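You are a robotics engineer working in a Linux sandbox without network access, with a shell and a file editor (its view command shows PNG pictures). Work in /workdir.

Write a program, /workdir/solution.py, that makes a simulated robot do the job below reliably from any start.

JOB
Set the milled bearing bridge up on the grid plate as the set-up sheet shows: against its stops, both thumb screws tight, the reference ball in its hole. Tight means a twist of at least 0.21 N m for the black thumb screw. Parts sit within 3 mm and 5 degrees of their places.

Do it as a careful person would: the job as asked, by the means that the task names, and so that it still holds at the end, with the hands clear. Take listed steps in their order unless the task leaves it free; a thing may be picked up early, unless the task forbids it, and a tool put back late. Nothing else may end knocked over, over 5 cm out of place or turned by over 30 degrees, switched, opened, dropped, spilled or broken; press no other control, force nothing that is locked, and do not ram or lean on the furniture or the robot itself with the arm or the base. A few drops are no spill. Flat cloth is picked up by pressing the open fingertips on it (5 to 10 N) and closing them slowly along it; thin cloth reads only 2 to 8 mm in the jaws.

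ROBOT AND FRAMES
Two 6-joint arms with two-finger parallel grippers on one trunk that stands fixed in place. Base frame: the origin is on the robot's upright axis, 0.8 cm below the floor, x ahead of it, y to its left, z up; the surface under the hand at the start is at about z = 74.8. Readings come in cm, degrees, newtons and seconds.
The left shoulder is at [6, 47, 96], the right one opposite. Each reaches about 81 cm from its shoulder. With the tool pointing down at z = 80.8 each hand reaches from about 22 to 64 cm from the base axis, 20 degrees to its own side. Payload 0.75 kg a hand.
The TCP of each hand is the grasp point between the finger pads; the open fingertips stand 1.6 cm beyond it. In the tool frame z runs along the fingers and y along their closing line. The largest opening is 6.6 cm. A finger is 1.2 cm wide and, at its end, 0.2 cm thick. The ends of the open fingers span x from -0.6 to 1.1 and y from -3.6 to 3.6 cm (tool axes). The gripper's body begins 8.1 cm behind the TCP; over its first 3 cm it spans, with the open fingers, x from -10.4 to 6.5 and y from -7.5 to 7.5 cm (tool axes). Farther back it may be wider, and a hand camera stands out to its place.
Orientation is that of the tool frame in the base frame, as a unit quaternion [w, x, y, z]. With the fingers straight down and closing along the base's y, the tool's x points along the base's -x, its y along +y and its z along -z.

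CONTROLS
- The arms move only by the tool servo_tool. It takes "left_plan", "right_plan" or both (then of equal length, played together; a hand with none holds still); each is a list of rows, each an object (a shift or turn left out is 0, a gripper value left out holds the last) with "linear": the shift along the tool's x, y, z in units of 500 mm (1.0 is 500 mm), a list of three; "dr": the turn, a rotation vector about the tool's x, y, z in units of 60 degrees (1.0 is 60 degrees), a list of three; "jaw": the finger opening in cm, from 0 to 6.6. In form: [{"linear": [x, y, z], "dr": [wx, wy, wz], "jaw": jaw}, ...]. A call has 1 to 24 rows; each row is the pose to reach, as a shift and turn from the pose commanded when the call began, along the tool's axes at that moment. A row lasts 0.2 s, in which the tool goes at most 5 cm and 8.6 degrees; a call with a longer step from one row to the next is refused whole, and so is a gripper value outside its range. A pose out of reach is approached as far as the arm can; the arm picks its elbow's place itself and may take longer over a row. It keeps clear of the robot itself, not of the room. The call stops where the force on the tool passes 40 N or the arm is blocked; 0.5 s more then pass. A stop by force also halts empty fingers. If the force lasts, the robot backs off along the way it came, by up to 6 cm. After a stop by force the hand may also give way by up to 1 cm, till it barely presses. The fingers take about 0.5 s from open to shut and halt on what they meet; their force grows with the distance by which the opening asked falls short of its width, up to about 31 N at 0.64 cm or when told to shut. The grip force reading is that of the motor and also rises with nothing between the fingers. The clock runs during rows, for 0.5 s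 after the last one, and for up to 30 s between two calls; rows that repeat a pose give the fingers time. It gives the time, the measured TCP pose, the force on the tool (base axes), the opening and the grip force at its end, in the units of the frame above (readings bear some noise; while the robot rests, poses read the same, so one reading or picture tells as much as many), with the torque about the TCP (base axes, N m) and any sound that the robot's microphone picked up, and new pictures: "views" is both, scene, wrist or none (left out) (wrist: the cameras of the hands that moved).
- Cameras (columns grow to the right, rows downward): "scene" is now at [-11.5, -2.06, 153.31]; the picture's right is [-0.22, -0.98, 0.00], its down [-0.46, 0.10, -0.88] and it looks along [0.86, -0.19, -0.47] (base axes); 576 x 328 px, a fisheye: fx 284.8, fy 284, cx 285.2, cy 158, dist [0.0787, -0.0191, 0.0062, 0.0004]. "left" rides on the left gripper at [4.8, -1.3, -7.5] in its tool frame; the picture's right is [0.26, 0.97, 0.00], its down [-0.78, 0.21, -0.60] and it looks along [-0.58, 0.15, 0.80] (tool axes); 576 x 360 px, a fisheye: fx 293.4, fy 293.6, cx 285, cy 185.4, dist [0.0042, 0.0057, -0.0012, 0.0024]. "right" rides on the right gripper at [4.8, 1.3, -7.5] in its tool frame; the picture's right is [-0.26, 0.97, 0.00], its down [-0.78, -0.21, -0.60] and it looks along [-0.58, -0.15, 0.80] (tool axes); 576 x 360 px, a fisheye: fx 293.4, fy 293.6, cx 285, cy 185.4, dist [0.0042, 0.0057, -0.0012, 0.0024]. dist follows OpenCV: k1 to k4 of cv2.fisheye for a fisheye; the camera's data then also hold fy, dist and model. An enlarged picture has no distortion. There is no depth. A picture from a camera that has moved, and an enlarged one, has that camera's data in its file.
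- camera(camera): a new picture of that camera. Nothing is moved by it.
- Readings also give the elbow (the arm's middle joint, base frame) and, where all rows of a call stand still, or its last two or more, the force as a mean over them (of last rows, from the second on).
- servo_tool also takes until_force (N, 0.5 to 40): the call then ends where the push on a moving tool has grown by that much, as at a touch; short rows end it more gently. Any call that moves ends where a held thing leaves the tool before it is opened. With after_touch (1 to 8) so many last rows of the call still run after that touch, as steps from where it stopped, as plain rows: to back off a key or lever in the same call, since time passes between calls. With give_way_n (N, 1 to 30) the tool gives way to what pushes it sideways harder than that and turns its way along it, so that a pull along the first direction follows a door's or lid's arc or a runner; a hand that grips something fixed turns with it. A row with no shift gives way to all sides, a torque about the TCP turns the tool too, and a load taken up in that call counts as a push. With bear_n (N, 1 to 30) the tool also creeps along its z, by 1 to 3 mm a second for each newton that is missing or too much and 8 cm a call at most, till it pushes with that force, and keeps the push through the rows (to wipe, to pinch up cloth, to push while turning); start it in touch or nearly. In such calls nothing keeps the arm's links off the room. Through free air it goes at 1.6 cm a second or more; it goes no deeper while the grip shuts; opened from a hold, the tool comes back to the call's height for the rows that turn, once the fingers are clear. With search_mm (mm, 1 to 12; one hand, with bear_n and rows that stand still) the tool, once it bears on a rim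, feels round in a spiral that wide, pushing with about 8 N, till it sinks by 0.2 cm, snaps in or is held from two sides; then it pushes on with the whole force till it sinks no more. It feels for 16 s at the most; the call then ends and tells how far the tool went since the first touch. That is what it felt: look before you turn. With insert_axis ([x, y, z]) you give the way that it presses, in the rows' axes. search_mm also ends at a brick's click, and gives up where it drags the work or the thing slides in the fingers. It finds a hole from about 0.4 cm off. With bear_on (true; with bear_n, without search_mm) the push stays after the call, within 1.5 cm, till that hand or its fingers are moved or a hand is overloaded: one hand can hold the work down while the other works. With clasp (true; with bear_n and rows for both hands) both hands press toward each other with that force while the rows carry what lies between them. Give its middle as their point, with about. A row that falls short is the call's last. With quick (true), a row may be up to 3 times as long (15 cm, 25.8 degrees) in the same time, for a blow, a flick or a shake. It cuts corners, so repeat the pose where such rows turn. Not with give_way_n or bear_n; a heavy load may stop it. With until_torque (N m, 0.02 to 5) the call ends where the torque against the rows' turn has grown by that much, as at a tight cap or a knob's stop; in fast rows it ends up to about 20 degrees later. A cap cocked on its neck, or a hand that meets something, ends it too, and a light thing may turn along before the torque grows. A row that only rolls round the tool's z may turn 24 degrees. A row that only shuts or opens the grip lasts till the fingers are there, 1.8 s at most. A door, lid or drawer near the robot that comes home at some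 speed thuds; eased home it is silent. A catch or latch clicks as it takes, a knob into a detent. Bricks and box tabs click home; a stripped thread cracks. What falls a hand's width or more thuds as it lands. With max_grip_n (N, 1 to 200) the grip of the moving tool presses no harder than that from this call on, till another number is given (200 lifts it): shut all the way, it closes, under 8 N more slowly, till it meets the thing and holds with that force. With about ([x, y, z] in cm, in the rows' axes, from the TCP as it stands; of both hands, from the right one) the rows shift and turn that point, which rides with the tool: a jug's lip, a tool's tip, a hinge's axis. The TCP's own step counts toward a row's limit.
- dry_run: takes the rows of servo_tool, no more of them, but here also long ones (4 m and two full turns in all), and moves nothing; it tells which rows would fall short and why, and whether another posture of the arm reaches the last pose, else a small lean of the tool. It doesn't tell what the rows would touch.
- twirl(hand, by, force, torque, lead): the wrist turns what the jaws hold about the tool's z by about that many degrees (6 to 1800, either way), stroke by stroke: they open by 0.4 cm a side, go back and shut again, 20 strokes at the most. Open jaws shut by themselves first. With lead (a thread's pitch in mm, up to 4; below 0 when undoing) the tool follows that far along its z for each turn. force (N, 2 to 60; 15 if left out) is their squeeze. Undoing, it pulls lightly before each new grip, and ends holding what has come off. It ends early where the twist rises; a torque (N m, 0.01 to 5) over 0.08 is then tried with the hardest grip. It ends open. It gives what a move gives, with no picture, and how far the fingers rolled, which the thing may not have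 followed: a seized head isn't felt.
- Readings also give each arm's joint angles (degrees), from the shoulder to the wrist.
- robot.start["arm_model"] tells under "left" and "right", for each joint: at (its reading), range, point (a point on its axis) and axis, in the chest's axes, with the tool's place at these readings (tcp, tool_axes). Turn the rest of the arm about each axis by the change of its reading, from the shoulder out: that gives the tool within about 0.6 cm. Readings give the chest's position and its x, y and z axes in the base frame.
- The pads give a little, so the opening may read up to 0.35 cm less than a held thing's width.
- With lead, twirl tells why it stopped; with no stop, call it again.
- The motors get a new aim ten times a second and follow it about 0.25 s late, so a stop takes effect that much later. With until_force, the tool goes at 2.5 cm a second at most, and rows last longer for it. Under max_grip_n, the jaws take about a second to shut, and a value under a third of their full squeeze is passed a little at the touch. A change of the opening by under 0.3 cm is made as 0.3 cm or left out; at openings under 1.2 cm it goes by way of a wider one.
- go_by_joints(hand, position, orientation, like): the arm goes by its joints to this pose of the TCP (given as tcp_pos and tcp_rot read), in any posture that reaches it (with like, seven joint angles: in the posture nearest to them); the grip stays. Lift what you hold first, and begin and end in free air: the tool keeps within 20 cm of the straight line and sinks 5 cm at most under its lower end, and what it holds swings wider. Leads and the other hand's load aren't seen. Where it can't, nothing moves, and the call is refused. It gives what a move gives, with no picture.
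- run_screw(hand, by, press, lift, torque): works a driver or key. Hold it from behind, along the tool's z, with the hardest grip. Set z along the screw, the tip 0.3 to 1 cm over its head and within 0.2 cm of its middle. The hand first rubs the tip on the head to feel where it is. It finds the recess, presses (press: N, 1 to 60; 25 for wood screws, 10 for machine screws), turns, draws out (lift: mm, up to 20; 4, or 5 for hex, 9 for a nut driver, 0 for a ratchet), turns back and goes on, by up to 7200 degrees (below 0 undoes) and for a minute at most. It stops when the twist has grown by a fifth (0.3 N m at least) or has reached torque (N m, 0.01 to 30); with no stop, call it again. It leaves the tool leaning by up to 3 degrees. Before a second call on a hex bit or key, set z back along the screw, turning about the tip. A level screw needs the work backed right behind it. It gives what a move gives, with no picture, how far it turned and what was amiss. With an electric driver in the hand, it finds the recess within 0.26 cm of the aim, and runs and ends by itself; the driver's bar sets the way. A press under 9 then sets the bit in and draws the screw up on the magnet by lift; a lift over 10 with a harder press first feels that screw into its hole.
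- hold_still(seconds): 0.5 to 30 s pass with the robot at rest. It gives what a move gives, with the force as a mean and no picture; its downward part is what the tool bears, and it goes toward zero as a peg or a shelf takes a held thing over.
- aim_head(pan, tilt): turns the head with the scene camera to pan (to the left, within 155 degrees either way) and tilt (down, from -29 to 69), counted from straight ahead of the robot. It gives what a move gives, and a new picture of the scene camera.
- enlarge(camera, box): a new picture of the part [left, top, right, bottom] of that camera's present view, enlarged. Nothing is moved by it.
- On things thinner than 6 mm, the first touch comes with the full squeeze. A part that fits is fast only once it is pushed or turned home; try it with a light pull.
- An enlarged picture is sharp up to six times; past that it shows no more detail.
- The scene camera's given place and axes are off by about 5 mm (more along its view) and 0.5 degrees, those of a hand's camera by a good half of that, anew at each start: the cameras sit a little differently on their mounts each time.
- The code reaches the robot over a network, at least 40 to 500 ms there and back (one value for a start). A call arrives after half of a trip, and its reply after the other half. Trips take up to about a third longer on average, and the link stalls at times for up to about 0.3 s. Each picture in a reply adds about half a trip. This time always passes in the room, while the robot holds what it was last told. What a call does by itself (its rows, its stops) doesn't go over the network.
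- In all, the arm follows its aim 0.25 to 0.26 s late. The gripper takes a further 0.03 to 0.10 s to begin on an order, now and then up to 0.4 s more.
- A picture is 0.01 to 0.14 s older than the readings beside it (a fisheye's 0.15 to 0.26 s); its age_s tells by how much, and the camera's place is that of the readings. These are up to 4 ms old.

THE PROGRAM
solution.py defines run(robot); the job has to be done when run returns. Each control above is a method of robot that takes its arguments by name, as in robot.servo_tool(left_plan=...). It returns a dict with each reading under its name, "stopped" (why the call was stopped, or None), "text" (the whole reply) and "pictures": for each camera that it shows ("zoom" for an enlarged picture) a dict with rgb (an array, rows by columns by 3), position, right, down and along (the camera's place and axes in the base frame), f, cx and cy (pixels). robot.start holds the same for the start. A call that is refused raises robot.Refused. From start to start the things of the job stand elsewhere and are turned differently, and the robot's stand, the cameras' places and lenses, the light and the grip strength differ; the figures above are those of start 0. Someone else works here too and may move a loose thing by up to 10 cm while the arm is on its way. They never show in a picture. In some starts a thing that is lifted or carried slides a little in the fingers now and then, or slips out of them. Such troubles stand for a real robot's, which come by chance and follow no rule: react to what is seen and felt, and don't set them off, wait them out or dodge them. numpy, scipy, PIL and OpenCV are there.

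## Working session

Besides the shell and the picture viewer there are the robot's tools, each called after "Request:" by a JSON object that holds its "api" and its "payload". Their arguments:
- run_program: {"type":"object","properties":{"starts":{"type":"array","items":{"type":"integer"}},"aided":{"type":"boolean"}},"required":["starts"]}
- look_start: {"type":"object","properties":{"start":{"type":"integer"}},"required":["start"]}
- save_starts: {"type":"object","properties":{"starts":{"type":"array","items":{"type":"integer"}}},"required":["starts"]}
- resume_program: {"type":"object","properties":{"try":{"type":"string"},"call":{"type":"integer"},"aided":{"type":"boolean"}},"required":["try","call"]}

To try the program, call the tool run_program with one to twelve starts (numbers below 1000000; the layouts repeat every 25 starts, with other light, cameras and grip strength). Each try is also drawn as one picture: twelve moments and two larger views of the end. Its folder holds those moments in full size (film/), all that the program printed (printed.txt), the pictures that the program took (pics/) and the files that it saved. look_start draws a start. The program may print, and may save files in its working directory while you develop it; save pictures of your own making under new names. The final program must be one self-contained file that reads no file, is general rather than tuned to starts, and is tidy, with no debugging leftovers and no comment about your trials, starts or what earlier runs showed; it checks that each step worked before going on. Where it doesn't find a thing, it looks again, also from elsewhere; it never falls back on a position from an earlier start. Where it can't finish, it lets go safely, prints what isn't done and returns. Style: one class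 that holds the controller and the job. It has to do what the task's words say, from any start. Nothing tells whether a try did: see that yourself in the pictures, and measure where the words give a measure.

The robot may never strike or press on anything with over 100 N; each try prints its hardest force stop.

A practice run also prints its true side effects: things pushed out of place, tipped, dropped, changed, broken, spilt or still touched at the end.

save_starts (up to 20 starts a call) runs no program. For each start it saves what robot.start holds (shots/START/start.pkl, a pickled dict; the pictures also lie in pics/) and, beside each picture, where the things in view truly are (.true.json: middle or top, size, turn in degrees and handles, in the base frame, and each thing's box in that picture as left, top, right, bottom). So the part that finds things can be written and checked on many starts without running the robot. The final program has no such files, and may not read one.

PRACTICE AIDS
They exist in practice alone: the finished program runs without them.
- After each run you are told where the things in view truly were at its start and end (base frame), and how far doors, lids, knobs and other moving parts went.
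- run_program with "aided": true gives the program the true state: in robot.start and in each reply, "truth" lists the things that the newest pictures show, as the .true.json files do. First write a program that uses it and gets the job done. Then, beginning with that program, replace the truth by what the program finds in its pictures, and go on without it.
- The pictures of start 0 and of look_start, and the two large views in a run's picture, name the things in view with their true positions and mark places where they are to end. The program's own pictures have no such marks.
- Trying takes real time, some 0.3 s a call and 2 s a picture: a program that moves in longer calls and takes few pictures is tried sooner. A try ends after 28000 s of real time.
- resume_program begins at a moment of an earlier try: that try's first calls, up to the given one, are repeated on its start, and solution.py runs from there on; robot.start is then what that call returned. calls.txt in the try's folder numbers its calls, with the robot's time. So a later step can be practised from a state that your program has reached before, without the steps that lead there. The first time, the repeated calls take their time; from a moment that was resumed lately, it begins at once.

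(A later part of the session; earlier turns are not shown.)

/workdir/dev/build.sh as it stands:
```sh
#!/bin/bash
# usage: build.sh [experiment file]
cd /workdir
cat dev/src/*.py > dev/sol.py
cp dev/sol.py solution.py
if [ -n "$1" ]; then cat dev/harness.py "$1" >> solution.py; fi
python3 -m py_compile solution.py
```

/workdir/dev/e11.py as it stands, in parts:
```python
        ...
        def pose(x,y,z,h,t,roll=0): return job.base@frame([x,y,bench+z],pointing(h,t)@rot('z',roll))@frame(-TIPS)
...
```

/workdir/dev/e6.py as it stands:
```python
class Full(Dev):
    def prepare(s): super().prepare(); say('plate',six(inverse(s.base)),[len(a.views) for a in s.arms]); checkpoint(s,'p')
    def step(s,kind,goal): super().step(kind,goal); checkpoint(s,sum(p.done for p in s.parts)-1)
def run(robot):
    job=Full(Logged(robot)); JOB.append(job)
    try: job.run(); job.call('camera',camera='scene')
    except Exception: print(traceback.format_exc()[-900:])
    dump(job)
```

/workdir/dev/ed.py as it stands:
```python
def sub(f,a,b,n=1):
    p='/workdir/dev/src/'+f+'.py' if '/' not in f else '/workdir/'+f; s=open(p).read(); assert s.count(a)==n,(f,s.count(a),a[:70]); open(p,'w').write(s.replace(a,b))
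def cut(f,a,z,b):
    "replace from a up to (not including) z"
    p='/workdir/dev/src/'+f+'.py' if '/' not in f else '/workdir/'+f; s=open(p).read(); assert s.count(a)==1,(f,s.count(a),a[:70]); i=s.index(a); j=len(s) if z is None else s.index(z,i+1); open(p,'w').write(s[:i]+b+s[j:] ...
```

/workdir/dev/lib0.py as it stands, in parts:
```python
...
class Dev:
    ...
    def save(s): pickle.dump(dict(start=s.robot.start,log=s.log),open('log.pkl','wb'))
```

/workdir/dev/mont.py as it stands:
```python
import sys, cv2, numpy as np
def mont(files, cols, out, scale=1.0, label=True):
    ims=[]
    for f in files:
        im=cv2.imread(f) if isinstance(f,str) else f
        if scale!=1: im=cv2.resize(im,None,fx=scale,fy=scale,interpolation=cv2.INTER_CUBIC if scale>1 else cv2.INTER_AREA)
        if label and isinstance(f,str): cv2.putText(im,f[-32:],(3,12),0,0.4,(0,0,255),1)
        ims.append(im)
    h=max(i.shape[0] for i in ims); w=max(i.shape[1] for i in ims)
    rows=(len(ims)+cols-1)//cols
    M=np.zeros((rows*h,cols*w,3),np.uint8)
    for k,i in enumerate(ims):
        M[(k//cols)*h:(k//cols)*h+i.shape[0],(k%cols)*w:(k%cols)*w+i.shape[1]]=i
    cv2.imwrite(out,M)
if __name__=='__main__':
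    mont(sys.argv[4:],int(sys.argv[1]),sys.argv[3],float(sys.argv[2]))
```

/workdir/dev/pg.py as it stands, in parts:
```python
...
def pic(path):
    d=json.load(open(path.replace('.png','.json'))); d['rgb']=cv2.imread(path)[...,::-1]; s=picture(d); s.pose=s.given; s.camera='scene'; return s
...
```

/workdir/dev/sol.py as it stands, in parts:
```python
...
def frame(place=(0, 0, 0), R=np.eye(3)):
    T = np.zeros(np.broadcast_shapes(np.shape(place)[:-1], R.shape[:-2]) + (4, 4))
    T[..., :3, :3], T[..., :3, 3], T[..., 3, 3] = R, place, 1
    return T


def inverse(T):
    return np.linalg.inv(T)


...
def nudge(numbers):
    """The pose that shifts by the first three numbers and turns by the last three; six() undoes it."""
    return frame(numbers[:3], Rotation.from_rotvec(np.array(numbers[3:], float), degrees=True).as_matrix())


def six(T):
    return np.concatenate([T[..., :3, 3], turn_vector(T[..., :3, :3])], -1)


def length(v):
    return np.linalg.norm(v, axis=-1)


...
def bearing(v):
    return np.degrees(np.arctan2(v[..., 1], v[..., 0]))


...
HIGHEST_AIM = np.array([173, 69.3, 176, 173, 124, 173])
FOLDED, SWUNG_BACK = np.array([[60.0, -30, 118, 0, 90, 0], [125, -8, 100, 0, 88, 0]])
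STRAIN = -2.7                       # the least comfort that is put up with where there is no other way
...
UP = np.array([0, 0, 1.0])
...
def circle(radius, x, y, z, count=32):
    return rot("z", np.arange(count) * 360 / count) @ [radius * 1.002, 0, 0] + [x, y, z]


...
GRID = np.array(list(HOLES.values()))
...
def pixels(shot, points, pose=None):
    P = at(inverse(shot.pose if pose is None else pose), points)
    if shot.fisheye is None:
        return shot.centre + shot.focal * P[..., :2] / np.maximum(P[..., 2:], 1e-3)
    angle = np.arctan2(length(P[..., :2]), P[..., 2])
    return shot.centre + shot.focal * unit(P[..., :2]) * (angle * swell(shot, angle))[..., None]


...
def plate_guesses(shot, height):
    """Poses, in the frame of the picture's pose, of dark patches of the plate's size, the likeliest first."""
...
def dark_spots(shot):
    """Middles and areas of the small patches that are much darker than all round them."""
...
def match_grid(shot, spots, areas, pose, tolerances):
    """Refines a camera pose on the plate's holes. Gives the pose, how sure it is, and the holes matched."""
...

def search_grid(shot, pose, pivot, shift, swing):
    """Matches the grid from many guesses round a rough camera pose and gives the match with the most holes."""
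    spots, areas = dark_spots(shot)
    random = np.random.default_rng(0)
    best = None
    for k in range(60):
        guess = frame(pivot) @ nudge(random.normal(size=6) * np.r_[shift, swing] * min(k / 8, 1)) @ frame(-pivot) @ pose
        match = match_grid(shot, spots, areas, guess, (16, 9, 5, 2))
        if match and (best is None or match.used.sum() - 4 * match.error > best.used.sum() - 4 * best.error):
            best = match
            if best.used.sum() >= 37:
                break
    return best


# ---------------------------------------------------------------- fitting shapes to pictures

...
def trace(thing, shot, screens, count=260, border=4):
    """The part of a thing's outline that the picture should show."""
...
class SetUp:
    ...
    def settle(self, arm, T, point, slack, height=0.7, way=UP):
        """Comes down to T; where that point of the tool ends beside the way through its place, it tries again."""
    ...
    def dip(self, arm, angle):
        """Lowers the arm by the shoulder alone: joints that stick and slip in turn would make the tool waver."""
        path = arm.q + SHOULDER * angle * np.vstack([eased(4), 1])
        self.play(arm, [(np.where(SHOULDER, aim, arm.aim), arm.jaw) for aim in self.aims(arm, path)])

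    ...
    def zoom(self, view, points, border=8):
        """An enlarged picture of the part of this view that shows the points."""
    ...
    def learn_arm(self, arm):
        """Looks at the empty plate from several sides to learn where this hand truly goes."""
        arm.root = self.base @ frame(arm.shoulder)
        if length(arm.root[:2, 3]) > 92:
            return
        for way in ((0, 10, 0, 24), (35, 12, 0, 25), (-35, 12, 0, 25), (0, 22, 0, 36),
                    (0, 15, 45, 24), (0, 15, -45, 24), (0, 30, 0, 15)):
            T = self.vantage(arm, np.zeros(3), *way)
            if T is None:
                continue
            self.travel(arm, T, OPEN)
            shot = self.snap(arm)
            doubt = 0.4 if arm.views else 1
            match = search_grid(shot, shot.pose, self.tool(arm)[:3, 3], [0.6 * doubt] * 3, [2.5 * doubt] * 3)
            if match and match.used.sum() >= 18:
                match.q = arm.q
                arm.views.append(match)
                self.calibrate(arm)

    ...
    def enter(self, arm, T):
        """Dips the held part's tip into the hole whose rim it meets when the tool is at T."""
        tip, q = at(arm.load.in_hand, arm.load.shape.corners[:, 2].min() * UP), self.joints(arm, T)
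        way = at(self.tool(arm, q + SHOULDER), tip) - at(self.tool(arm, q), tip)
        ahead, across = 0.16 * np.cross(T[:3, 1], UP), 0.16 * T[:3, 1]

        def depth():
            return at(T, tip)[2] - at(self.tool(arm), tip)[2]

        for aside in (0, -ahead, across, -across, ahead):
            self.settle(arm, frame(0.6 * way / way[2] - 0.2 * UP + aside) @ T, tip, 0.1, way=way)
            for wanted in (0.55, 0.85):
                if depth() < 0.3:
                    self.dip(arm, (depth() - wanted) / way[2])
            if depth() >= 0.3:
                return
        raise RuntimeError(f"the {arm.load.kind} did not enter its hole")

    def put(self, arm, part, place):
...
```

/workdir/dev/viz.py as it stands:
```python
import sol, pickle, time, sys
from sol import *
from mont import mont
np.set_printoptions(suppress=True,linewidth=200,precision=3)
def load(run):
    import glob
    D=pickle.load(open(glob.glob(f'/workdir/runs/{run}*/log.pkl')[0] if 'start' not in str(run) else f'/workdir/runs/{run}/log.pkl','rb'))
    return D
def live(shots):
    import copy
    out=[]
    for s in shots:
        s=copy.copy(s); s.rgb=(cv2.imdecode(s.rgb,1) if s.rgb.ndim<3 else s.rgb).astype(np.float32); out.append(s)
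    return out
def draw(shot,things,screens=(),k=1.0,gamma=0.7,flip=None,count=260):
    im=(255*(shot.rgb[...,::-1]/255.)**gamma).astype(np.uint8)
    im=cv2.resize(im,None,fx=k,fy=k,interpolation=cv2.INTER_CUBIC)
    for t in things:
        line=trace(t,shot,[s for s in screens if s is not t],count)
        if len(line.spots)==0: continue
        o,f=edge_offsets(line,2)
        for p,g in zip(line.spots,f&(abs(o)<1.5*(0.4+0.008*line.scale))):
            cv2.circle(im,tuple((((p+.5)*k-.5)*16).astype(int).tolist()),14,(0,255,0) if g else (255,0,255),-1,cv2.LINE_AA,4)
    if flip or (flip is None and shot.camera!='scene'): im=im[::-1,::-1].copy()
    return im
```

```bash
cd /workdir; cat > dev/dip.py <<'EOF'
import sys,re,glob,numpy as np
np.set_printoptions(precision=2,suppress=True,linewidth=200)
def V(s): return np.array(s.split(),float)
R=[]
for f in sorted(sum((glob.glob('runs/%s_start*/trace.txt'%a) for a in sys.argv[1:]),[])):
    cur=None
    for l in open(f):
        if ' PUT ' in l: cur=dict(run=f.split('/')[1],kind=l.split()[2],goal=V(re.search(r'\[(.*?)\]',l)[1]),dips=[],n=l.split()[0],spot=None,tr=False); R.append(cur)
        elif ' TAKE ' in l or 'CHECKP' in l or 'TURN' in l: cur=None
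        elif cur is None: continue
        elif 'settle' in l: cur['q']=V(re.search(r'q \[(.*?)\]',l)[1]); k=0
        elif ' dip ' in l:
            m=re.findall(r'\[(.*?)\]',l); cur['dips'].append((k,float(l.split()[2]),V(m[0]),V(m[1]),V(m[2]))); k+=1
        elif ' spot ' in l: cur['spot']=V(re.search(r'pose \[(.*?)\]',l)[1]),float(l.split()[-1])
        elif 'TROUBLE' in l: cur['tr']=True; cur=None
R=[r for r in R if r['dips'] and r['run']!='028_start203']
print(len(R),'first dip ok',sum(len(r['dips'])==1 for r in R))
a=np.array([[r['dips'][0][1],len(r['dips'])] for r in R])
for lo,hi in ((0,.9),(.9,1.1),(1.1,1.3),(1.3,1.5),(1.5,3)): m=(a[:,0]>=lo)&(a[:,0]<hi); print(lo,hi,m.sum(),np.bincount(a[m,1].astype(int)))
def rim(r): return 4.2 if r['kind']=='screw' and r['goal'][2]>4 else -.3 if r['goal'][2]<-.1 else 0
print('single',np.percentile([[rim(r)-r['dips'][0][3][2],r['dips'][0][4][2]] for r in R if len(r['dips'])==1],[0,5,25,50,75,95,100],axis=0).T)
for r in R:
    if len(r['dips'])>1 or r['tr']: print(r['run'][:3],r['run'][9:],r['n'],r['kind'][:3],'a%.1f'%r['dips'][0][1],' '.join(('|' if d[0]==0 else '')+'%.2f/%d'%(rim(r)-d[3][2],d[4][2]) for d in r['dips']),'m',(r['dips'][0][3]-r['goal'][:3])[:2],'TROUBLE' if r['tr'] else '')
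EOF
python3 dev/dip.py 025 026 028
```

```text
370 first dip ok 185
0 0.9 224 [ 0 99 94  6 16  3  2  0  2  0  2]
0.9 1.1 107 [ 0 56 35  2 10  1  2  0  0  0  1]
1.1 1.3 16 [ 0 12  2  2]
1.3 1.5 11 [ 0 10  1]
1.5 3 12 [0 8 0 0 3 0 0 0 0 0 1]
single [[-0.08  0.3   0.34  0.42  0.5   0.72  1.09]
 [-6.   -4.   -2.   -2.   -1.   -0.    3.  ]]
025 0 #50 sup a0.8 |0.22/-1 0.57/-2 m [-0.03 -0.04] 
025 0 #67 sup a0.8 |0.16/0 0.17/2 |0.11/-2 0.36/1 m [0.09 0.  ] 
025 0 #114 pin a1.0 |0.17/0 0.69/-2 m [0.05 0.04] 
025 0 #187 cla a0.4 |-0.23/-2 0.32/-2 m [-0.01  0.09] 
025 0 #230 cla a1.0 |0.14/-1 0.54/0 m [-0.02 -0.04] 
025 0 #248 cla a0.9 |-0.63/0 -0.45/1 |0.25/2 0.30/1 m [-0.02  0.28] 
025 10 #66 sup a1.0 |0.20/-2 0.23/0 |0.17/-2 0.24/2 |0.26/1 0.65/-3 m [0.05 0.05] 
025 10 #95 sup a0.9 |0.27/-1 0.52/1 m [ 0.   -0.04] 
025 10 #148 pin a0.8 |0.28/-1 0.56/-2 m [ 0.01 -0.04] 
025 10 #169 pin a0.8 |0.17/1 0.71/-1 m [-0.09 -0.01] 
025 10 #189 pin a1.0 |0.29/0 0.65/-1 m [-0.01  0.04] 
025 10 #243 cla a0.8 |-0.11/0 -0.01/8 |0.24/-2 0.33/-2 m [-0.04  0.04] 
025 10 #308 cla a0.7 |-0.17/2 -0.15/6 |-0.10/4 -0.03/3 |0.00/3 0.07/6 |0.05/1 0.06/3 |0.07/0 0.13/3 m [-0.26  0.1 ] TROUBLE
025 10 #333 cla a1.2 |0.04/2 0.03/5 |0.55/-2 m [-0.14  0.09] 
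025 10 #352 scr a0.8 |0.15/-3 0.90/-2 m [ 0.08 -0.05] 
025 112 #174 cla a1.7 |-0.18/13 -0.04/16 |0.10/8 0.26/9 |0.15/5 0.18/16 |0.13/11 0.14/18 |0.16/9 0.16/18 m [-0.49  0.37] TROUBLE
025 15 #69 sup a0.8 |-0.14/4 -0.09/1 |0.14/-1 0.53/0 m [0.02 0.13] 
025 15 #92 sup a1.3 |0.21/1 0.66/-2 m [0.03 0.  ] 
025 15 #112 sup a0.8 |-0.11/4 -0.09/2 |0.55/-2 m [0.02 0.09] 
025 15 #192 pin a0.8 |-0.12/-1 -0.13/3 |-0.06/0 0.71/-2 m [0.08 0.17] 
025 15 #236 pin a0.9 |-0.15/1 -0.15/3 |0.33/0 m [-0.02  0.13] 
025 15 #384 cla a0.8 |0.14/0 0.70/-2 m [0.01 0.03] 
025 25 #52 sup a1.1 |0.27/1 0.32/0 m [ 0.07 -0.09] 
025 25 #91 sup a1.0 |0.20/-1 0.24/1 |0.10/1 0.48/0 m [0.   0.03] 
025 25 #115 sup a0.7 |0.13/0 0.21/2 |0.45/0 m [0.04 0.09] 
025 25 #173 pin a0.5 |0.23/-1 0.62/0 m [0.   0.05] 
025 25 #210 pin a0.9 |0.21/-4 0.29/-2 |0.22/-2 0.26/1 |0.04/0 0.04/1 |-0.06/2 0.07/2 |0.07/-2 0.08/3 m [-0.05 -0.08] TROUBLE
025 25 #271 pin a0.8 |0.06/1 0.72/0 m [0.01 0.17] 
025 25 #333 cla a0.7 |0.20/-1 0.94/-3 m [0.02 0.16] 
025 25 #370 cla a0.9 |-0.12/-2 0.66/-3 m [0.01 0.09] 
025 3 #103 pin a0.9 |0.07/-1 0.59/-2 m [0.03 0.02] 
025 3 #224 cla a0.9 |-0.05/0 -0.03/4 |-0.04/2 -0.03/7 |0.39/-1 m [-0.01  0.32] 
025 3 #514 bal a0.9 |0.25/0 0.61/0 m [-0.02  0.08] 
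025 6 #88 sup a1.1 |0.18/1 0.39/1 m [-0.04  0.09] 
025 6 #126 sup a1.1 |0.27/1 0.53/-1 m [-0.01 -0.02] 
025 6 #164 pin a0.9 |0.27/-2 0.66/-2 m [-0.01 -0.03] 
025 6 #221 pin a0.8 |0.14/-1 0.54/-2 m [-0.01 -0.02] 
025 6 #374 cla a1.0 |0.15/-2 0.01/0 |0.27/0 0.36/-1 m [0.02 0.06] 
025 6 #533 scr a0.8 |-0.09/-2 0.91/-2 m [0.46 1.67] 
025 6 #651 bal a0.9 |0.18/-2 0.18/0 |0.19/0 0.41/-2 m [-0.01  0.03] 
025 6 #675 bal a1.1 |-0.40/1 0.32/0 m [-0.06  0.17] 
026 12 #88 sup a0.9 |0.19/-1 0.54/0 m [ 0.03 -0.06] 
026 12 #109 sup a1.0 |0.26/0 0.46/0 m [ 0.02 -0.07] 
026 12 #146 pin a0.6 |-0.01/-1 0.00/2 |0.25/-2 0.22/0 |0.00/-2 0.00/0 |0.05/-1 0.35/1 m [0.2  0.17] 
026 12 #173 pin a0.8 |0.10/0 0.30/-1 |0.00/-1 0.11/1 |0.02/0 0.55/-1 m [-0.02  0.04] 
026 12 #319 cla a0.9 |0.29/-1 0.59/-1 m [ 0.04 -0.01] 
026 12 #342 cla a0.8 |0.27/-1 0.55/-2 m [ 0.   -0.01] 
026 12 #381 cla a0.7 |0.07/-2 0.52/-2 m [ 0.   -0.02] 
026 12 #493 scr a0.6 |0.05/-3 0.40/-1 m [0.07 0.04] 
026 13 #54 sup a0.7 |0.14/1 0.65/-2 m [0.02 0.08] 
026 13 #107 sup a0.8 |-0.03/3 -0.02/3 |0.11/-1 0.23/1 |0.41/-1 m [-0.13  0.25] 
026 13 #134 sup a1.0 |0.09/1 0.65/-1 m [0.04 0.  ] 
026 13 #189 pin a0.7 |0.09/-1 0.55/-2 m [-0.14  0.17] 
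026 13 #301 cla a0.8 |0.12/0 0.77/-1 m [0.05 0.04] 
026 13 #361 scr a0.5 |-0.37/1 0.70/0 m [-0.09  0.11] 
026 13 #443 bal a0.6 |0.15/-2 0.66/-1 m [0.01 0.18] 
026 16 #91 sup a1.0 |0.18/-1 0.58/-2 m [0.02 0.05] 
026 16 #112 sup a0.7 |0.13/-1 0.22/2 |0.27/-2 0.50/-3 m [-0.06  0.06] 
026 16 #163 pin a0.9 |0.12/1 0.53/-1 m [0.06 0.01] 
026 16 #183 pin a0.9 |0.25/-1 0.56/-2 m [-0.05  0.03] 
026 16 #204 pin a0.8 |-0.03/0 0.83/-1 m [0.   0.06] 
026 16 #241 pin a0.9 |0.12/0 0.60/-2 m [0.09 0.1 ] 
026 17 #54 sup a0.8 |0.20/0 0.59/-2 m [ 0.   -0.05] 
026 17 #72 sup a0.8 |0.12/-2 0.23/0 |0.15/-1 0.42/-1 m [-0.03 -0.07] 
026 17 #134 sup a0.8 |0.00/2 0.02/3 |0.23/-2 0.44/0 m [0.   0.26] 
026 17 #157 pin a0.8 |0.00/2 0.63/-2 m [0.   0.03] 
026 17 #197 pin a0.9 |-0.03/1 0.26/1 |0.09/-2 0.63/-1 m [0.01 0.03] 
026 17 #634 cla a0.7 |0.05/-2 0.25/1 |0.23/-1 0.29/-3 |-0.47/-2 -0.03/5 |0.30/0 0.71/-3 m [-0.02 -0.04] 
026 17 #671 cla a0.6 |0.28/-1 0.76/-6 m [-0.04 -0.07] 
026 17 #725 cla a0.6 |0.27/-2 0.57/-3 m [ 0.04 -0.06] 
026 17 #741 cla a0.8 |-0.04/-2 0.39/-3 m [-0.06  0.03] 
026 17 #765 cla a1.0 |0.26/-1 0.35/0 m [ 0.02 -0.04] 
026 17 #797 cla a0.7 |0.26/1 0.74/0 m [ 0.11 -0.02] 
026 17 #814 cla a0.7 |0.00/3 0.00/2 |0.49/0 m [-0.07  0.27] 
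026 17 #834 cla a0.7 |0.06/-2 0.81/-1 m [-0.12  0.07] 
026 17 #853 cla a0.8 |0.27/-1 0.83/0 m [-0.08 -0.02] 
026 17 #870 cla a1.1 |0.08/1 0.96/-2 m [-0.01  0.06] 
026 17 #886 cla a0.9 |0.00/0 0.37/1 m [-0.05  0.13] 
026 17 #903 cla a1.0 |0.05/0 0.65/-1 m [-0.05  0.04] 
026 17 #922 scr a0.2 |-0.22/-2 -0.26/2 |0.35/-3 m [ 0.12 -0.07] 
026 17 #976 scr a0.9 |-0.28/-1 0.17/-2 m [0.36 0.2 ] 
026 17 #996 scr a0.9 |-0.19/-2 0.23/-2 m [0.52 0.18] 
026 18 #54 sup a0.7 |0.07/1 0.10/1 |0.14/-1 0.39/-1 m [0.01 0.06] 
026 18 #75 sup a0.9 |0.11/0 0.12/3 |0.28/-1 0.44/0 m [0.02 0.02] 
026 18 #100 sup a0.8 |0.22/-2 0.58/-2 m [-0.01  0.02] 
026 18 #138 sup a0.9 |0.15/0 0.81/-2 m [0.   0.08] 
026 18 #211 pin a0.8 |0.05/-2 0.86/-2 m [0.09 0.1 ] 
026 18 #314 cla a1.0 |0.18/0 0.72/-3 m [-0.06 -0.02] 
026 18 #334 cla a0.8 |0.27/0 0.83/-3 m [-0.06  0.01] 
026 18 #414 bal a0.9 |0.26/-1 0.50/0 m [0.05 0.01] 
026 19 #55 sup a0.9 |0.26/-1 0.51/-2 m [-0.06  0.01] 
026 19 #100 sup a1.0 |-0.03/2 -0.04/2 |0.38/-2 m [-0.17  0.17] 
026 19 #162 sup a1.0 |0.03/1 0.03/4 |0.19/0 0.39/0 m [0.02 0.06] 
026 19 #224 pin a0.8 |0.26/0 0.72/-3 m [0.01 0.  ] 
026 19 #244 pin a0.8 |0.14/-1 0.64/-1 m [0.06 0.06] 
026 19 #313 cla a0.9 |0.03/0 0.03/4 |0.33/-3 m [-0.01  0.22] 
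026 19 #384 cla a1.0 |0.23/0 0.63/-1 m [-0.11 -0.01] 
026 19 #403 cla a0.9 |0.01/2 0.79/-3 m [0.01 0.09] 
026 19 #439 scr a0.9 |0.21/-2 0.67/-1 m [ 0.   -0.17] 
026 19 #544 bal a0.8 |0.21/-1 0.41/-2 m [-0.02  0.06] 
026 19 #565 bal a0.8 |0.30/-1 0.63/-1 m [-0.04  0.12] 
026 21 #53 sup a0.9 |0.05/0 0.31/0 m [-0.06 -0.03] 
026 21 #95 sup a0.9 |0.02/2 0.33/1 m [0.   0.08] 
026 21 #116 sup a0.7 |-0.14/-1 0.37/-2 m [0.05 0.1 ] 
026 21 #201 pin a0.8 |0.22/-1 0.35/0 m [0.12 0.08] 
026 21 #223 pin a0.9 |0.16/-2 0.86/-2 m [-0.09  0.1 ] 
026 21 #261 pin a0.7 |-0.03/0 0.55/-1 m [0.11 0.  ] 
026 21 #277 pin a0.9 |0.16/-1 0.37/-3 m [-0.09 -0.06] 
026 21 #320 cla a0.6 |-0.13/0 -0.10/2 |0.17/0 0.52/-2 m [-0.09 -0.12] 
026 21 #347 cla a0.8 |0.07/-1 0.61/-1 m [ 0.06 -0.04] 
026 21 #368 cla a1.0 |0.20/0 0.68/-1 m [-0.03 -0.02] 
026 21 #490 bal a0.9 |0.24/-2 0.29/-1 |0.31/-1 m [-0.08  0.02] 
026 22 #72 sup a1.1 |0.25/-1 0.65/-2 m [0.   0.03] 
026 22 #105 sup a0.9 |-0.10/0 0.29/0 |0.14/0 0.61/0 m [ 0.   -0.02] 
026 22 #126 pin a0.9 |0.11/-1 0.26/0 |0.27/-2 0.53/-2 m [-0.1   0.01] 
026 22 #147 pin a0.7 |0.28/-2 0.55/-5 m [-0.05 -0.06] 
026 22 #166 pin a0.9 |0.09/-1 0.35/-1 m [ 0.02 -0.06] 
026 22 #216 cla a0.8 |0.06/-2 0.48/-2 m [-0.06  0.05] 
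026 22 #322 cla a1.0 |0.29/-3 0.73/-2 m [-0.14  0.09] 
026 22 #406 bal a0.9 |0.30/-1 0.73/-2 m [0.03 0.02] 
026 22 #427 bal a0.7 |0.09/0 0.64/1 m [0.13 0.05] 
026 7 #92 sup a1.1 |-0.02/1 -0.02/1 |0.14/1 0.71/-3 m [-0.23  0.12] 
026 7 #116 sup a0.8 |0.17/0 0.28/2 |0.30/-1 0.55/0 m [0.09 0.15] 
026 7 #143 sup a0.8 |0.26/-3 0.53/0 m [-0.02 -0.02] 
026 7 #185 sup a0.7 |0.10/-1 0.70/-3 m [0.   0.11] 
026 7 #266 pin a0.8 |0.24/-2 0.31/0 m [ 0.03 -0.03] 
026 7 #425 cla a0.5 |0.20/-1 0.94/-2 m [ 0.1 -0. ] 
026 7 #479 scr a0.7 |0.25/-3 1.14/-2 m [-0.02  0.66] 
026 7 #519 scr a0.8 |0.33/-1 0.97/-2 m [0.15 0.55] 
026 7 #542 bal a0.7 |0.28/0 0.52/-1 m [0.07 0.03] 
026 7 #563 bal a0.6 |0.24/0 0.63/-2 m [-0.01 -0.02] 
028 200 #69 sup a1.0 |0.27/1 0.74/-2 m [0.04 0.08] 
028 200 #87 sup a0.8 |0.23/-2 0.51/-1 m [-0.03  0.01] 
028 200 #105 pin a0.9 |0.25/-2 0.45/1 m [0.01 0.01] 
028 200 #122 pin a0.8 |0.25/-1 0.68/-3 m [-0.08  0.01] 
028 200 #288 cla a0.9 |0.15/-1 0.35/-2 m [0.   0.01] 
028 200 #310 cla a0.7 |0.24/0 0.55/-1 m [-0.02 -0.04] 
028 201 #70 sup a0.9 |0.26/-2 0.54/-2 m [-0.02 -0.04] 
028 201 #91 sup a0.8 |0.07/1 0.15/2 |-0.01/0 0.14/1 |0.12/0 0.44/-3 m [-0.03  0.05] 
028 201 #119 sup a0.9 |0.30/2 0.63/-3 m [-0.04 -0.01] 
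028 201 #136 pin a0.8 |0.13/0 0.56/0 m [ 0.15 -0.01] 
028 201 #154 pin a0.8 |0.27/0 0.61/-2 m [-0.04 -0.08] 
028 201 #300 cla a0.8 |0.25/-2 0.79/-2 m [-0.02 -0.02] 
028 201 #556 bal a0.9 |0.16/-1 0.66/-2 m [-0.04  0.05] 
028 201 #578 bal a0.7 |0.22/-2 0.78/-3 m [ 0.02 -0.02] 
028 202 #82 sup a0.7 |0.09/0 0.60/-1 m [0.09 0.08] 
028 202 #102 sup a1.0 |-0.05/1 -0.05/4 |0.25/0 0.46/-2 m [0.   0.24] 
028 202 #158 pin a0.8 |0.28/-2 0.59/-2 m [0.06 0.03] 
028 202 #179 pin a0.9 |0.20/-1 0.73/-3 m [ 0.01 -0.04] 
028 202 #199 pin a0.9 |0.29/-2 0.36/0 m [-0.06 -0.05] 
028 202 #300 cla a0.9 |0.11/0 0.43/-1 m [-0.08 -0.09] 
028 202 #462 scr a0.9 |0.17/0 0.56/-4 m [ 0.09 -0.13] 
028 204 #55 sup a0.7 |0.07/-1 0.24/2 |0.17/-1 0.41/-1 m [0.03 0.09] 
028 204 #97 sup a0.8 |-0.03/2 0.04/5 |0.02/0 0.37/-2 m [-0.09  0.06] 
028 204 #173 pin a0.7 |0.21/-1 0.57/-1 m [-0.07  0.1 ] 
028 204 #279 cla a1.1 |-0.15/1 -0.14/4 |0.43/0 m [-0.07  0.21] 
028 204 #561 bal a0.9 |0.03/-2 0.15/0 |0.12/-3 0.35/-2 m [-0.04  0.05] 
028 204 #587 bal a0.6 |-0.56/1 1.04/-1 m [0.05 0.24] 
028 205 #79 sup a1.8 |-0.03/8 0.24/11 |0.22/5 0.32/10 m [-0.13  0.16] TROUBLE
028 205 #108 sup a1.6 |0.11/6 0.27/3 |0.28/4 0.34/8 m [-0.18 -0.06] TROUBLE
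028 205 #191 sup a1.7 |0.09/6 0.26/9 |0.26/3 0.69/-1 m [-0.02  0.02] 
028 206 #56 sup a0.7 |0.08/1 0.24/1 |0.19/0 0.45/-1 m [0.12 0.04] 
028 206 #78 sup a0.8 |0.14/2 0.42/-1 m [-0.02 -0.03] 
028 206 #96 sup a0.9 |0.15/-1 0.55/-2 m [0.05 0.01] 
028 206 #197 cla a0.8 |0.25/-1 0.49/-1 m [ 0.01 -0.03] 
028 206 #556 bal a0.6 |0.26/-1 0.67/-2 m [0.12 0.04] 
028 207 #55 sup a1.0 |-0.16/1 0.10/3 |0.17/-2 0.23/1 |0.42/0 m [0.12 0.12] 
028 207 #98 sup a1.0 |0.22/0 0.33/2 m [-0.06 -0.08] 
028 207 #117 sup a1.0 |0.15/2 0.50/-2 m [-0.04 -0.01] 
028 207 #134 pin a0.8 |0.19/-2 0.56/-2 m [-0.02 -0.12] 
028 207 #152 pin a0.8 |-0.02/1 0.47/1 m [0.1 0. ] 
028 207 #173 pin a0.7 |0.19/-1 0.43/-1 m [-0.03 -0.12] 
028 207 #321 cla a0.9 |0.10/0 0.64/-1 m [-0.07  0.04] 
028 207 #467 scr a0.9 |0.18/0 0.50/-1 m [-0.12 -0.05] 
028 207 #587 bal a0.7 |0.23/-1 0.74/-2 m [-0.01  0.1 ] 
028 207 #609 bal a0.7 |0.23/-2 0.39/0 m [-0.02  0.01] 
028 34 #54 sup a0.9 |0.02/-1 -0.01/3 |0.11/-1 0.13/1 |0.24/2 0.90/-1 m [0.18 0.07] 
028 34 #141 sup a0.9 |0.23/2 0.55/-1 m [-0.04  0.04] 
028 34 #162 sup a1.0 |0.02/0 0.03/3 |0.21/-1 0.28/1 |0.03/0 0.04/2 |0.02/1 0.02/1 |0.05/1 0.03/2 m [-0.16  0.19] TROUBLE
028 34 #186 sup a0.9 |0.01/2 0.02/0 |0.26/1 0.61/-1 m [-0.16  0.1 ] 
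028 34 #250 pin a0.9 |0.25/0 0.63/-2 m [ 0.02 -0.06] 
028 34 #375 cla a0.8 |0.30/-2 0.58/-2 m [0.01 0.01] 
028 34 #393 scr a0.4 |-0.45/0 0.62/-1 m [-0.16  1.36] 
028 34 #750 bal a0.3 |-0.09/-2 0.62/-1 m [0.02 0.1 ] 
028 34 #772 bal a0.8 |0.00/-1 0.24/-1 |-0.04/-1 0.15/1 |0.61/-2 m [-0.02  0.01] 
```

```bash
cd /workdir/dev; cat > /tmp/a.py <<'EOF'
import sys; sys.path.insert(0,'/workdir/dev')
from viz import *
import glob
for f in sorted(glob.glob('/workdir/runs/02[58]_start*/log.pkl')):
    D=pickle.load(open(f,'rb')); s=D['state']
    if s['base'] is None: continue
    print(f.split('/')[3],*[(a.name[0],[int(v.used.sum()) for v in a.views],six(a.root@inverse(s['base']@frame(a.shoulder))).round(1)[[0,1,2,5]].tolist(),a.offset.round(1).tolist()) for a in s['arms'][:1]])
EOF
python3 /tmp/a.py; ls ../runs/028_start203/pics | head -40 | tr '\n' ' '
```

```text
025_start0 ('l', [37, 35, 39, 28, 40, 33, 31], [-0.2, -0.5, -0.9, 0.1], [-0.1, 0.4, -0.7, -1.0, -0.4, -1.0])
025_start10 ('l', [33, 31, 40, 38, 40, 32, 32], [-0.5, 0.8, -0.4, -0.2], [1.1, 0.3, -0.1, -3.9, 0.4, -7.0])
025_start112 ('l', [], [-0.0, 0.0, 0.0, 0.0], [0.0, 0.0, 0.0, 0.0, 0.0, 0.0])
025_start15 ('l', [31, 37, 20, 18, 27], [-0.6, 0.2, 0.7, -0.3], [0.6, 0.0, -0.1, -1.8, -0.7, 1.4])
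025_start25 ('l', [36, 20, 23, 40, 30, 18, 33], [-0.4, 0.4, -0.8, -0.3], [0.2, -0.2, -0.6, -1.1, -0.1, -0.9])
025_start3 ('l', [34, 31, 40, 37, 40, 33, 31], [0.9, 0.7, -0.0, 0.0], [0.1, 0.2, -0.4, -0.0, 1.6, -1.9])
025_start6 ('l', [36, 20, 26, 36, 25, 20, 31], [-0.8, -0.3, 1.0, -0.0], [0.5, 0.3, -0.3, 0.8, 1.6, -1.4])
028_start200 ('l', [38, 32, 40, 38, 40, 33, 30], [0.1, -0.6, -0.2, 0.3], [-0.2, 0.1, -0.5, -1.2, -0.5, -0.5])
028_start201 ('l', [36, 32, 40, 38, 40, 32, 30], [0.3, -0.5, 1.6, 0.0], [-0.9, -0.1, 0.3, 2.4, -0.6, -3.8])
028_start202 ('l', [35, 31, 40, 38, 40, 31, 31], [0.2, 0.4, -0.2, -0.0], [0.4, 0.3, -0.2, -0.7, -1.0, -2.1])
028_start203 ('l', [31, 18, 23, 31, 21, 20, 31], [3.0, 1.2, -0.0, 0.2], [-0.4, 0.8, -0.3, 0.0, 1.2, -1.5])
028_start204 ('l', [35, 33, 40, 36, 40, 32, 32], [-0.4, 0.1, 0.3, -0.1], [0.4, 0.5, 0.1, 1.6, 1.0, 1.2])
028_start205 ('l', [], [-0.0, 0.0, 0.0, 0.0], [0.0, 0.0, 0.0, 0.0, 0.0, 0.0])
028_start206 ('l', [36, 35, 38, 22, 39, 32, 31], [-0.3, 0.0, -0.3, -0.2], [-0.1, 0.1, -0.0, 0.8, 1.5, -1.4])
028_start207 ('l', [35, 33, 40, 30, 39, 33, 32], [-0.5, -0.3, 0.1, 0.1], [0.6, 0.5, -0.5, -1.2, -0.4, -2.2])
028_start34 ('l', [39, 26, 24, 38, 32, 26, 33], [0.4, -0.9, -0.6, 0.5], [-0.6, -0.5, -0.2, 2.3, -0.6, -2.2])
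000_left.json 000_left.png 000_right.json 000_right.png 000_scene.json 000_scene.png 006_scene.json 006_scene.png 007_zoom.json 007_zoom.png 008_zoom.json 008_zoom.png 009_scene.json 009_scene.png 010_zoom.json 010_zoom.png 011_zoom.json 011_zoom.png 012_scene.json 012_scene.png 013_zoom.json 013_zoom.png 014_zoom.json 014_zoom.png 015_scene.json 015_scene.png 016_zoom.json 016_zoom.png 017_zoom.json 017_zoom.png 018_scene.json 018_scene.png 019_zoom.json 019_zoom.png 020_zoom.json 020_zoom.png 024_scene.json 024_scene.png 025_zoom.json 025_zoom.png 
```

```bash
cd /workdir; cat dev/pg.py | head -30; python3 - <<'EOF'
from PIL import Image
import glob
fs=sorted(glob.glob('runs/028_start11/pics/*scene.png'))+sorted(glob.glob('runs/028_start11/pics/*zoom.png'))
print([f.split('/')[-1][:5] for f in fs])
W=Image.new('RGB',(1728,1300))
sc=[f for f in fs if 'scene' in f]; z=[f for f in fs if 'zoom' in f]
for k,f in enumerate([sc[2],sc[4],sc[7],sc[9],sc[12],sc[14]]): W.paste(Image.open(f),(576*(k%3),328*(k//3)))
for k,f in enumerate(z[:16]): W.paste(Image.open(f).resize((216,216)),(216*(k%8),660+216*(k//8)))
W.crop((0,0,1728,1095)).save('/tmp/m.png')
EOF
```

```text
import sys,json,glob; sys.path.insert(0,'dev')
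from viz import *
def pic(path):
    d=json.load(open(path.replace('.png','.json'))); d['rgb']=cv2.imread(path)[...,::-1]; s=picture(d); s.pose=s.given; s.camera='scene'; return s
if __name__=='__main__':
  for f in sorted(glob.glob('runs/0[12]*/pics/003_scene.png')):
    s=pic(f); g=plate_guesses(s,75.5)
    print(f[5:18],[tuple(six(x)[[0,1,5]].round().astype(int).tolist()) for x in g[:5]])
['000_s', '005_s', '006_s', '009_s', '012_s', '015_s', '020_s', '021_s', '024_s', '026_s', '029_s', '033_s', '034_s', '037_s', '040_s', '043_s', '045_s', '007_z', '008_z', '010_z', '011_z', '013_z', '014_z', '016_z', '017_z', '022_z', '023_z', '025_z', '027_z', '028_z', '030_z', '035_z', '036_z', '038_z', '039_z', '041_z', '042_z', '044_z']
```

View /tmp/m.png

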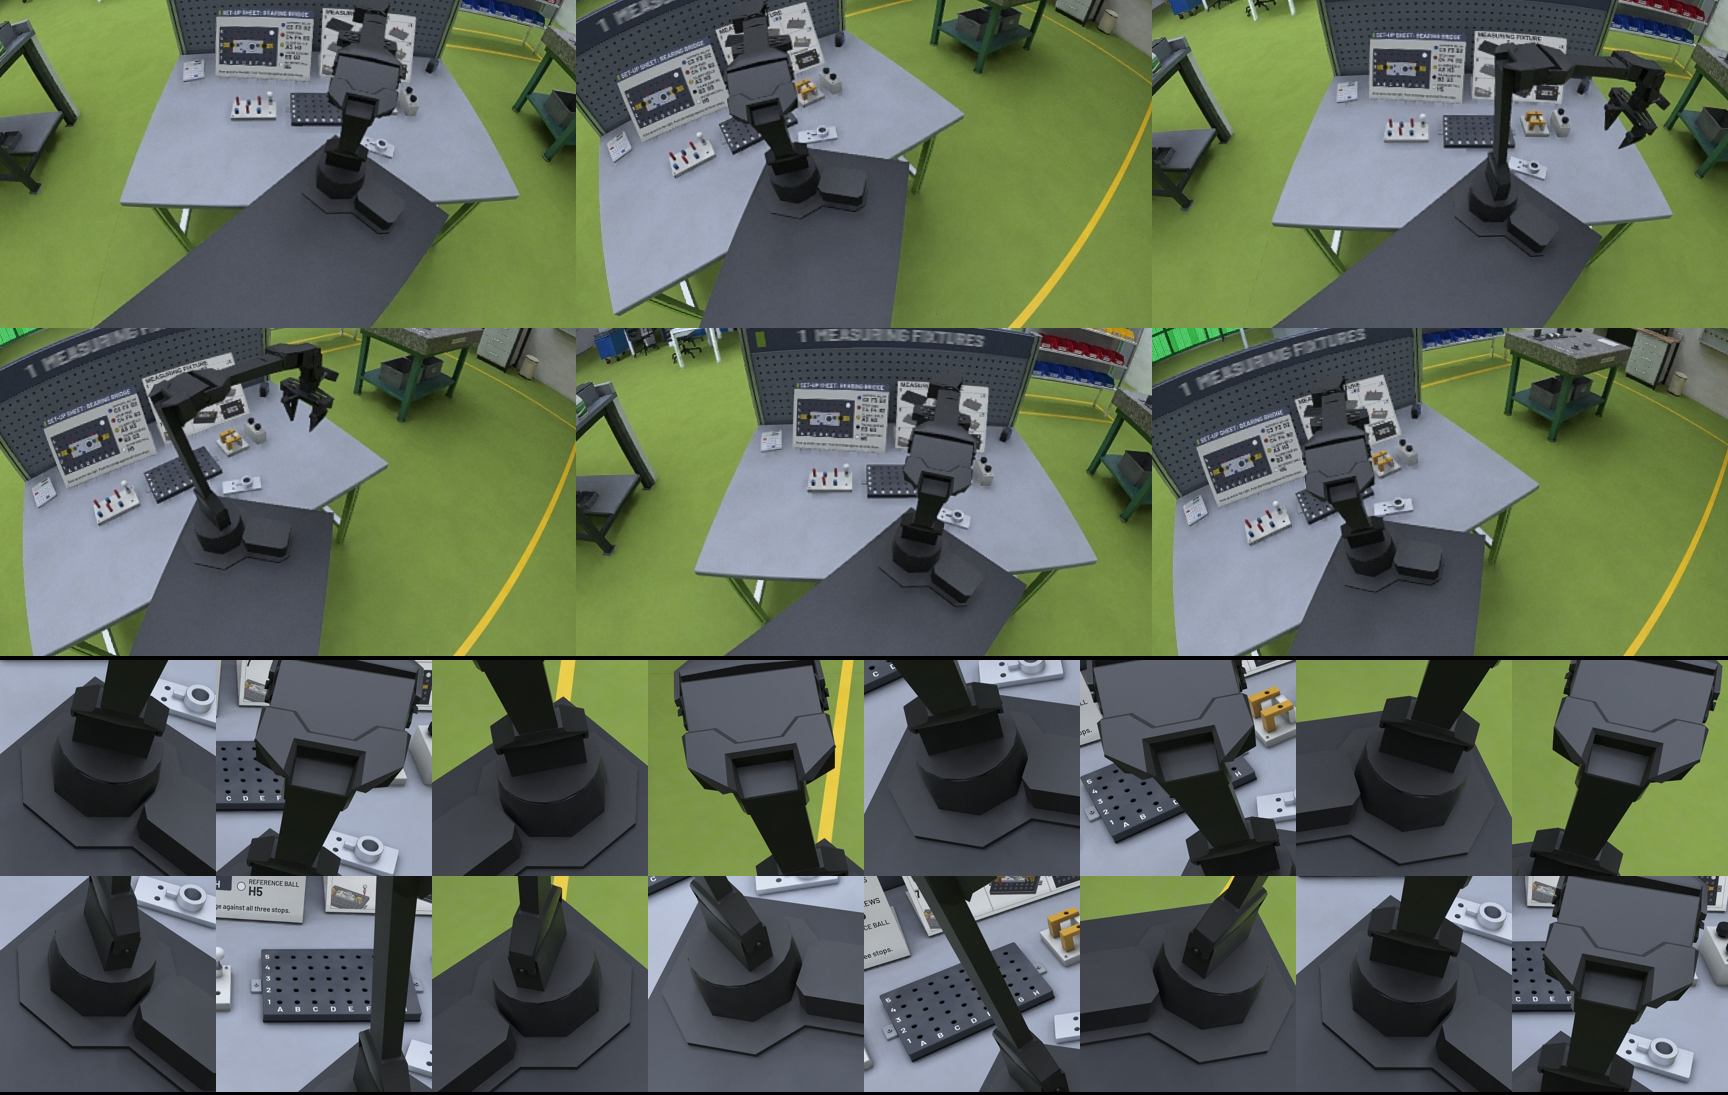

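```bash
cd /workdir; cat > /tmp/p.py <<'EOF'
import sys; sys.path.insert(0,'dev')
from ed import *
cut('30_vision',"def search_grid(",None,'''def search_grid(shot, pose, pivot, shift, swing):
    """Matches the grid from many guesses round a rough camera pose and gives the match with the most holes.

    A good match is also tried one hole farther each way, as most of the grid fits there too.
    """
    spots, areas = dark_spots(shot)
    errors = np.random.default_rng(0).normal(size=(60, 6)) * np.r_[shift, swing]
    guesses = [frame(pivot) @ nudge(error * min(k / 8, 1)) @ frame(-pivot) @ pose for k, error in enumerate(errors)]
    best, record = None, 0
    while guesses and record < 36:
        match = match_grid(shot, spots, areas, guesses.pop(0), (16, 9, 5, 2))
        if match and match.used.sum() - 4 * match.error > record + 0.5:
            best, record = match, match.used.sum() - 4 * match.error
            guesses[:0] = [frame(step) @ best.pose for step in product((0, 3, -3), (0, 3, -3), (0,)) if record > 10]
    return best
''')
sub('10_geom',"[125, -8, 100, 0, 88, 0]","[125, 35, 55, 0, 80, 0]")
sub('60_see',"if match and match.used.sum() >= 18:","if match and match.used.sum() >= 18 and (arm.views or np.ptp(GRID[match.used], axis=0).sum() > 32):")
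cut('70_job',"        for aside in (0, -ahead, across, -across, ahead):","        raise RuntimeError(f\"the {arm.load.kind} did not enter",'''        for aside in (0, -ahead, across, -across, ahead):
            self.settle(arm, frame(0.5 * way / way[2] - 0.1 * UP + aside) @ T, tip, 0.1, way=way)
            for wanted in (0.55, 0.85):
                self.dip(arm, (depth() - wanted) / way[2])
                if arm.wrench[2] > 4.5:
                    break
                if depth() >= 0.3:
                    return
''')
EOF
python3 /tmp/p.py; bash dev/build.sh dev/e6.py; cat > dev/sg.py <<'EOF'
# offline check of search_grid on the scene zooms and first hand views
import sys,glob,json; sys.path.insert(0,'dev')
from pg import *
for d in sorted(sum((glob.glob('runs/%s_start*'%a) for a in sys.argv[1:]),[])):
    D=pickle.load(open(d+'/log.pkl','rb')); s=D['state']
    if s['base'] is None: continue
    out=[d[5:]]; t=time.time()
    fs=sorted(glob.glob(d+'/pics/*.png'))
    for f in fs[3:]:
        if 'left' in f or 'right' in f: break
        if 'scene' in f:
            v=pic(f); pan=bearing(v.given[:3,2]); G=[T for T in plate_guesses(v,76) if abs(bearing(T[:3,3]-v.given[:3,3])-pan)<27][:2]
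        elif G:
            P=G.pop(0); z=pic(f); z.pose=inverse(P)@z.given; e=six(s['base']@P)
            if length(e[:2])<8:
                m=search_grid(z,z.pose,np.zeros(3),[1.2,1.8,.5],[.3,.3,3]); out.append((e[[0,1,5]].round(1).tolist(),m and int(m.used.sum())))
    for a in s['arms']:
        f=[f for f in fs[3:] if a.name in f][:1]
        if f and a.views:
            z=pic(f[0]); z.pose=s['base']@z.given; m=search_grid(z,z.pose,(z.pose@inverse(a.told_mount))[:3,3],[.6]*3,[2.5]*3)
            out.append((a.name[0],int(a.views[0].used.sum()),m and (int(m.used.sum()),int(np.ptp(GRID[m.used],axis=0).sum()),round(float(length(m.pose[:3,3]-a.views[0].pose[:3,3])),1))))
    print(*out,'%.0fs'%(time.time()-t))
EOF
python3 dev/sg.py 025 028
```

```text
025_start0 ([0.2, -1.3, -4.4], 40) ('l', 37, (37, 33, 0.0)) ('r', 32, (32, 33, 0.0)) 2s
025_start10 ([-0.8, -1.6, -5.0], 40) ('l', 33, (33, 33, 0.0)) ('r', 35, (35, 33, 0.0)) 4s
025_start112 ([-0.6, -0.9, 0.9], 40) ('r', 36, (36, 33, 0.0)) 2s
025_start15 ([-1.9, -2.6, 2.9], 40) ('l', 31, (31, 33, 0.0)) ('r', 34, (34, 33, 0.0)) 4s
025_start25 ([-2.1, -1.8, -4.3], 40) ('l', 36, (36, 33, 0.0)) ('r', 32, (32, 33, 0.0)) 4s
025_start3 ([-0.2, -1.6, 1.6], 40) ('l', 34, (34, 33, 0.0)) ('r', 32, (32, 33, 0.0)) 4s
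025_start6 ([-0.5, 0.1, -2.2], 40) ('l', 36, (36, 33, 0.0)) ('r', 34, (34, 33, 0.0)) 4s
028_start200 ([-0.2, -2.1, -4.3], 40) ('l', 38, (38, 33, 0.0)) ('r', 32, (32, 33, 0.0)) 2s
028_start201 ([-0.3, 1.0, -2.0], 40) ('l', 36, (36, 33, 0.0)) ('r', 33, (33, 33, 0.0)) 4s
028_start202 ([-0.0, -1.7, -2.8], 40) ('l', 35, (35, 33, 0.0)) ('r', 36, (36, 33, 0.0)) 4s
028_start203 ([-2.6, -1.1, 1.8], 40) ([0.4, -1.0, 1.8], 40) ('l', 31, (31, 30, 3.0)) ('r', 32, (32, 33, 0.0)) 5s
028_start204 ([-1.1, -0.6, 1.9], 40) ('l', 35, (35, 33, 0.0)) ('r', 31, (31, 33, 0.0)) 3s
028_start205 ([0.1, -1.2, 0.7], 40) ('r', 36, (36, 33, 0.0)) 2s
028_start206 ([-0.5, -1.9, -1.5], 40) ('l', 36, (36, 33, 0.0)) ('r', 33, (33, 33, 0.0)) 4s
028_start207 ([-0.6, -1.3, 1.5], 40) ('l', 35, (35, 33, 0.0)) ('r', 35, (35, 33, 0.0)) 4s
028_start34 ([0.4, -0.7, -1.0], 40) ('l', 39, (39, 33, 0.0)) ('r', 31, (31, 33, 0.0)) 2s
```

```bash
cd /workdir; cat > /tmp/a.py <<'EOF'
import sys,glob,json; sys.path.insert(0,'dev')
from pg import *
d='runs/028_start203'; s=pickle.load(open(d+'/log.pkl','rb'))['state']
fs=sorted(glob.glob(d+'/pics/*left.png'))[1:5]; ims=[]
for f in fs:
    z=pic(f); z.pose=s['base']@z.given; im=z.rgb[...,::-1].astype(np.uint8).copy()
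    for p in dark_spots(z)[0]: cv2.circle(im,tuple(p.round().astype(int).tolist()),5,(0,255,0),1)
    for p in pixels(z,GRID): cv2.circle(im,tuple(p.round().astype(int).tolist()),1,(0,0,255),-1)
    ims.append(im)
cv2.imwrite('/tmp/m.png',np.vstack([np.hstack(ims[:2]),np.hstack(ims[2:])]))
EOF
python3 /tmp/a.py
```

```text
(no output)
```

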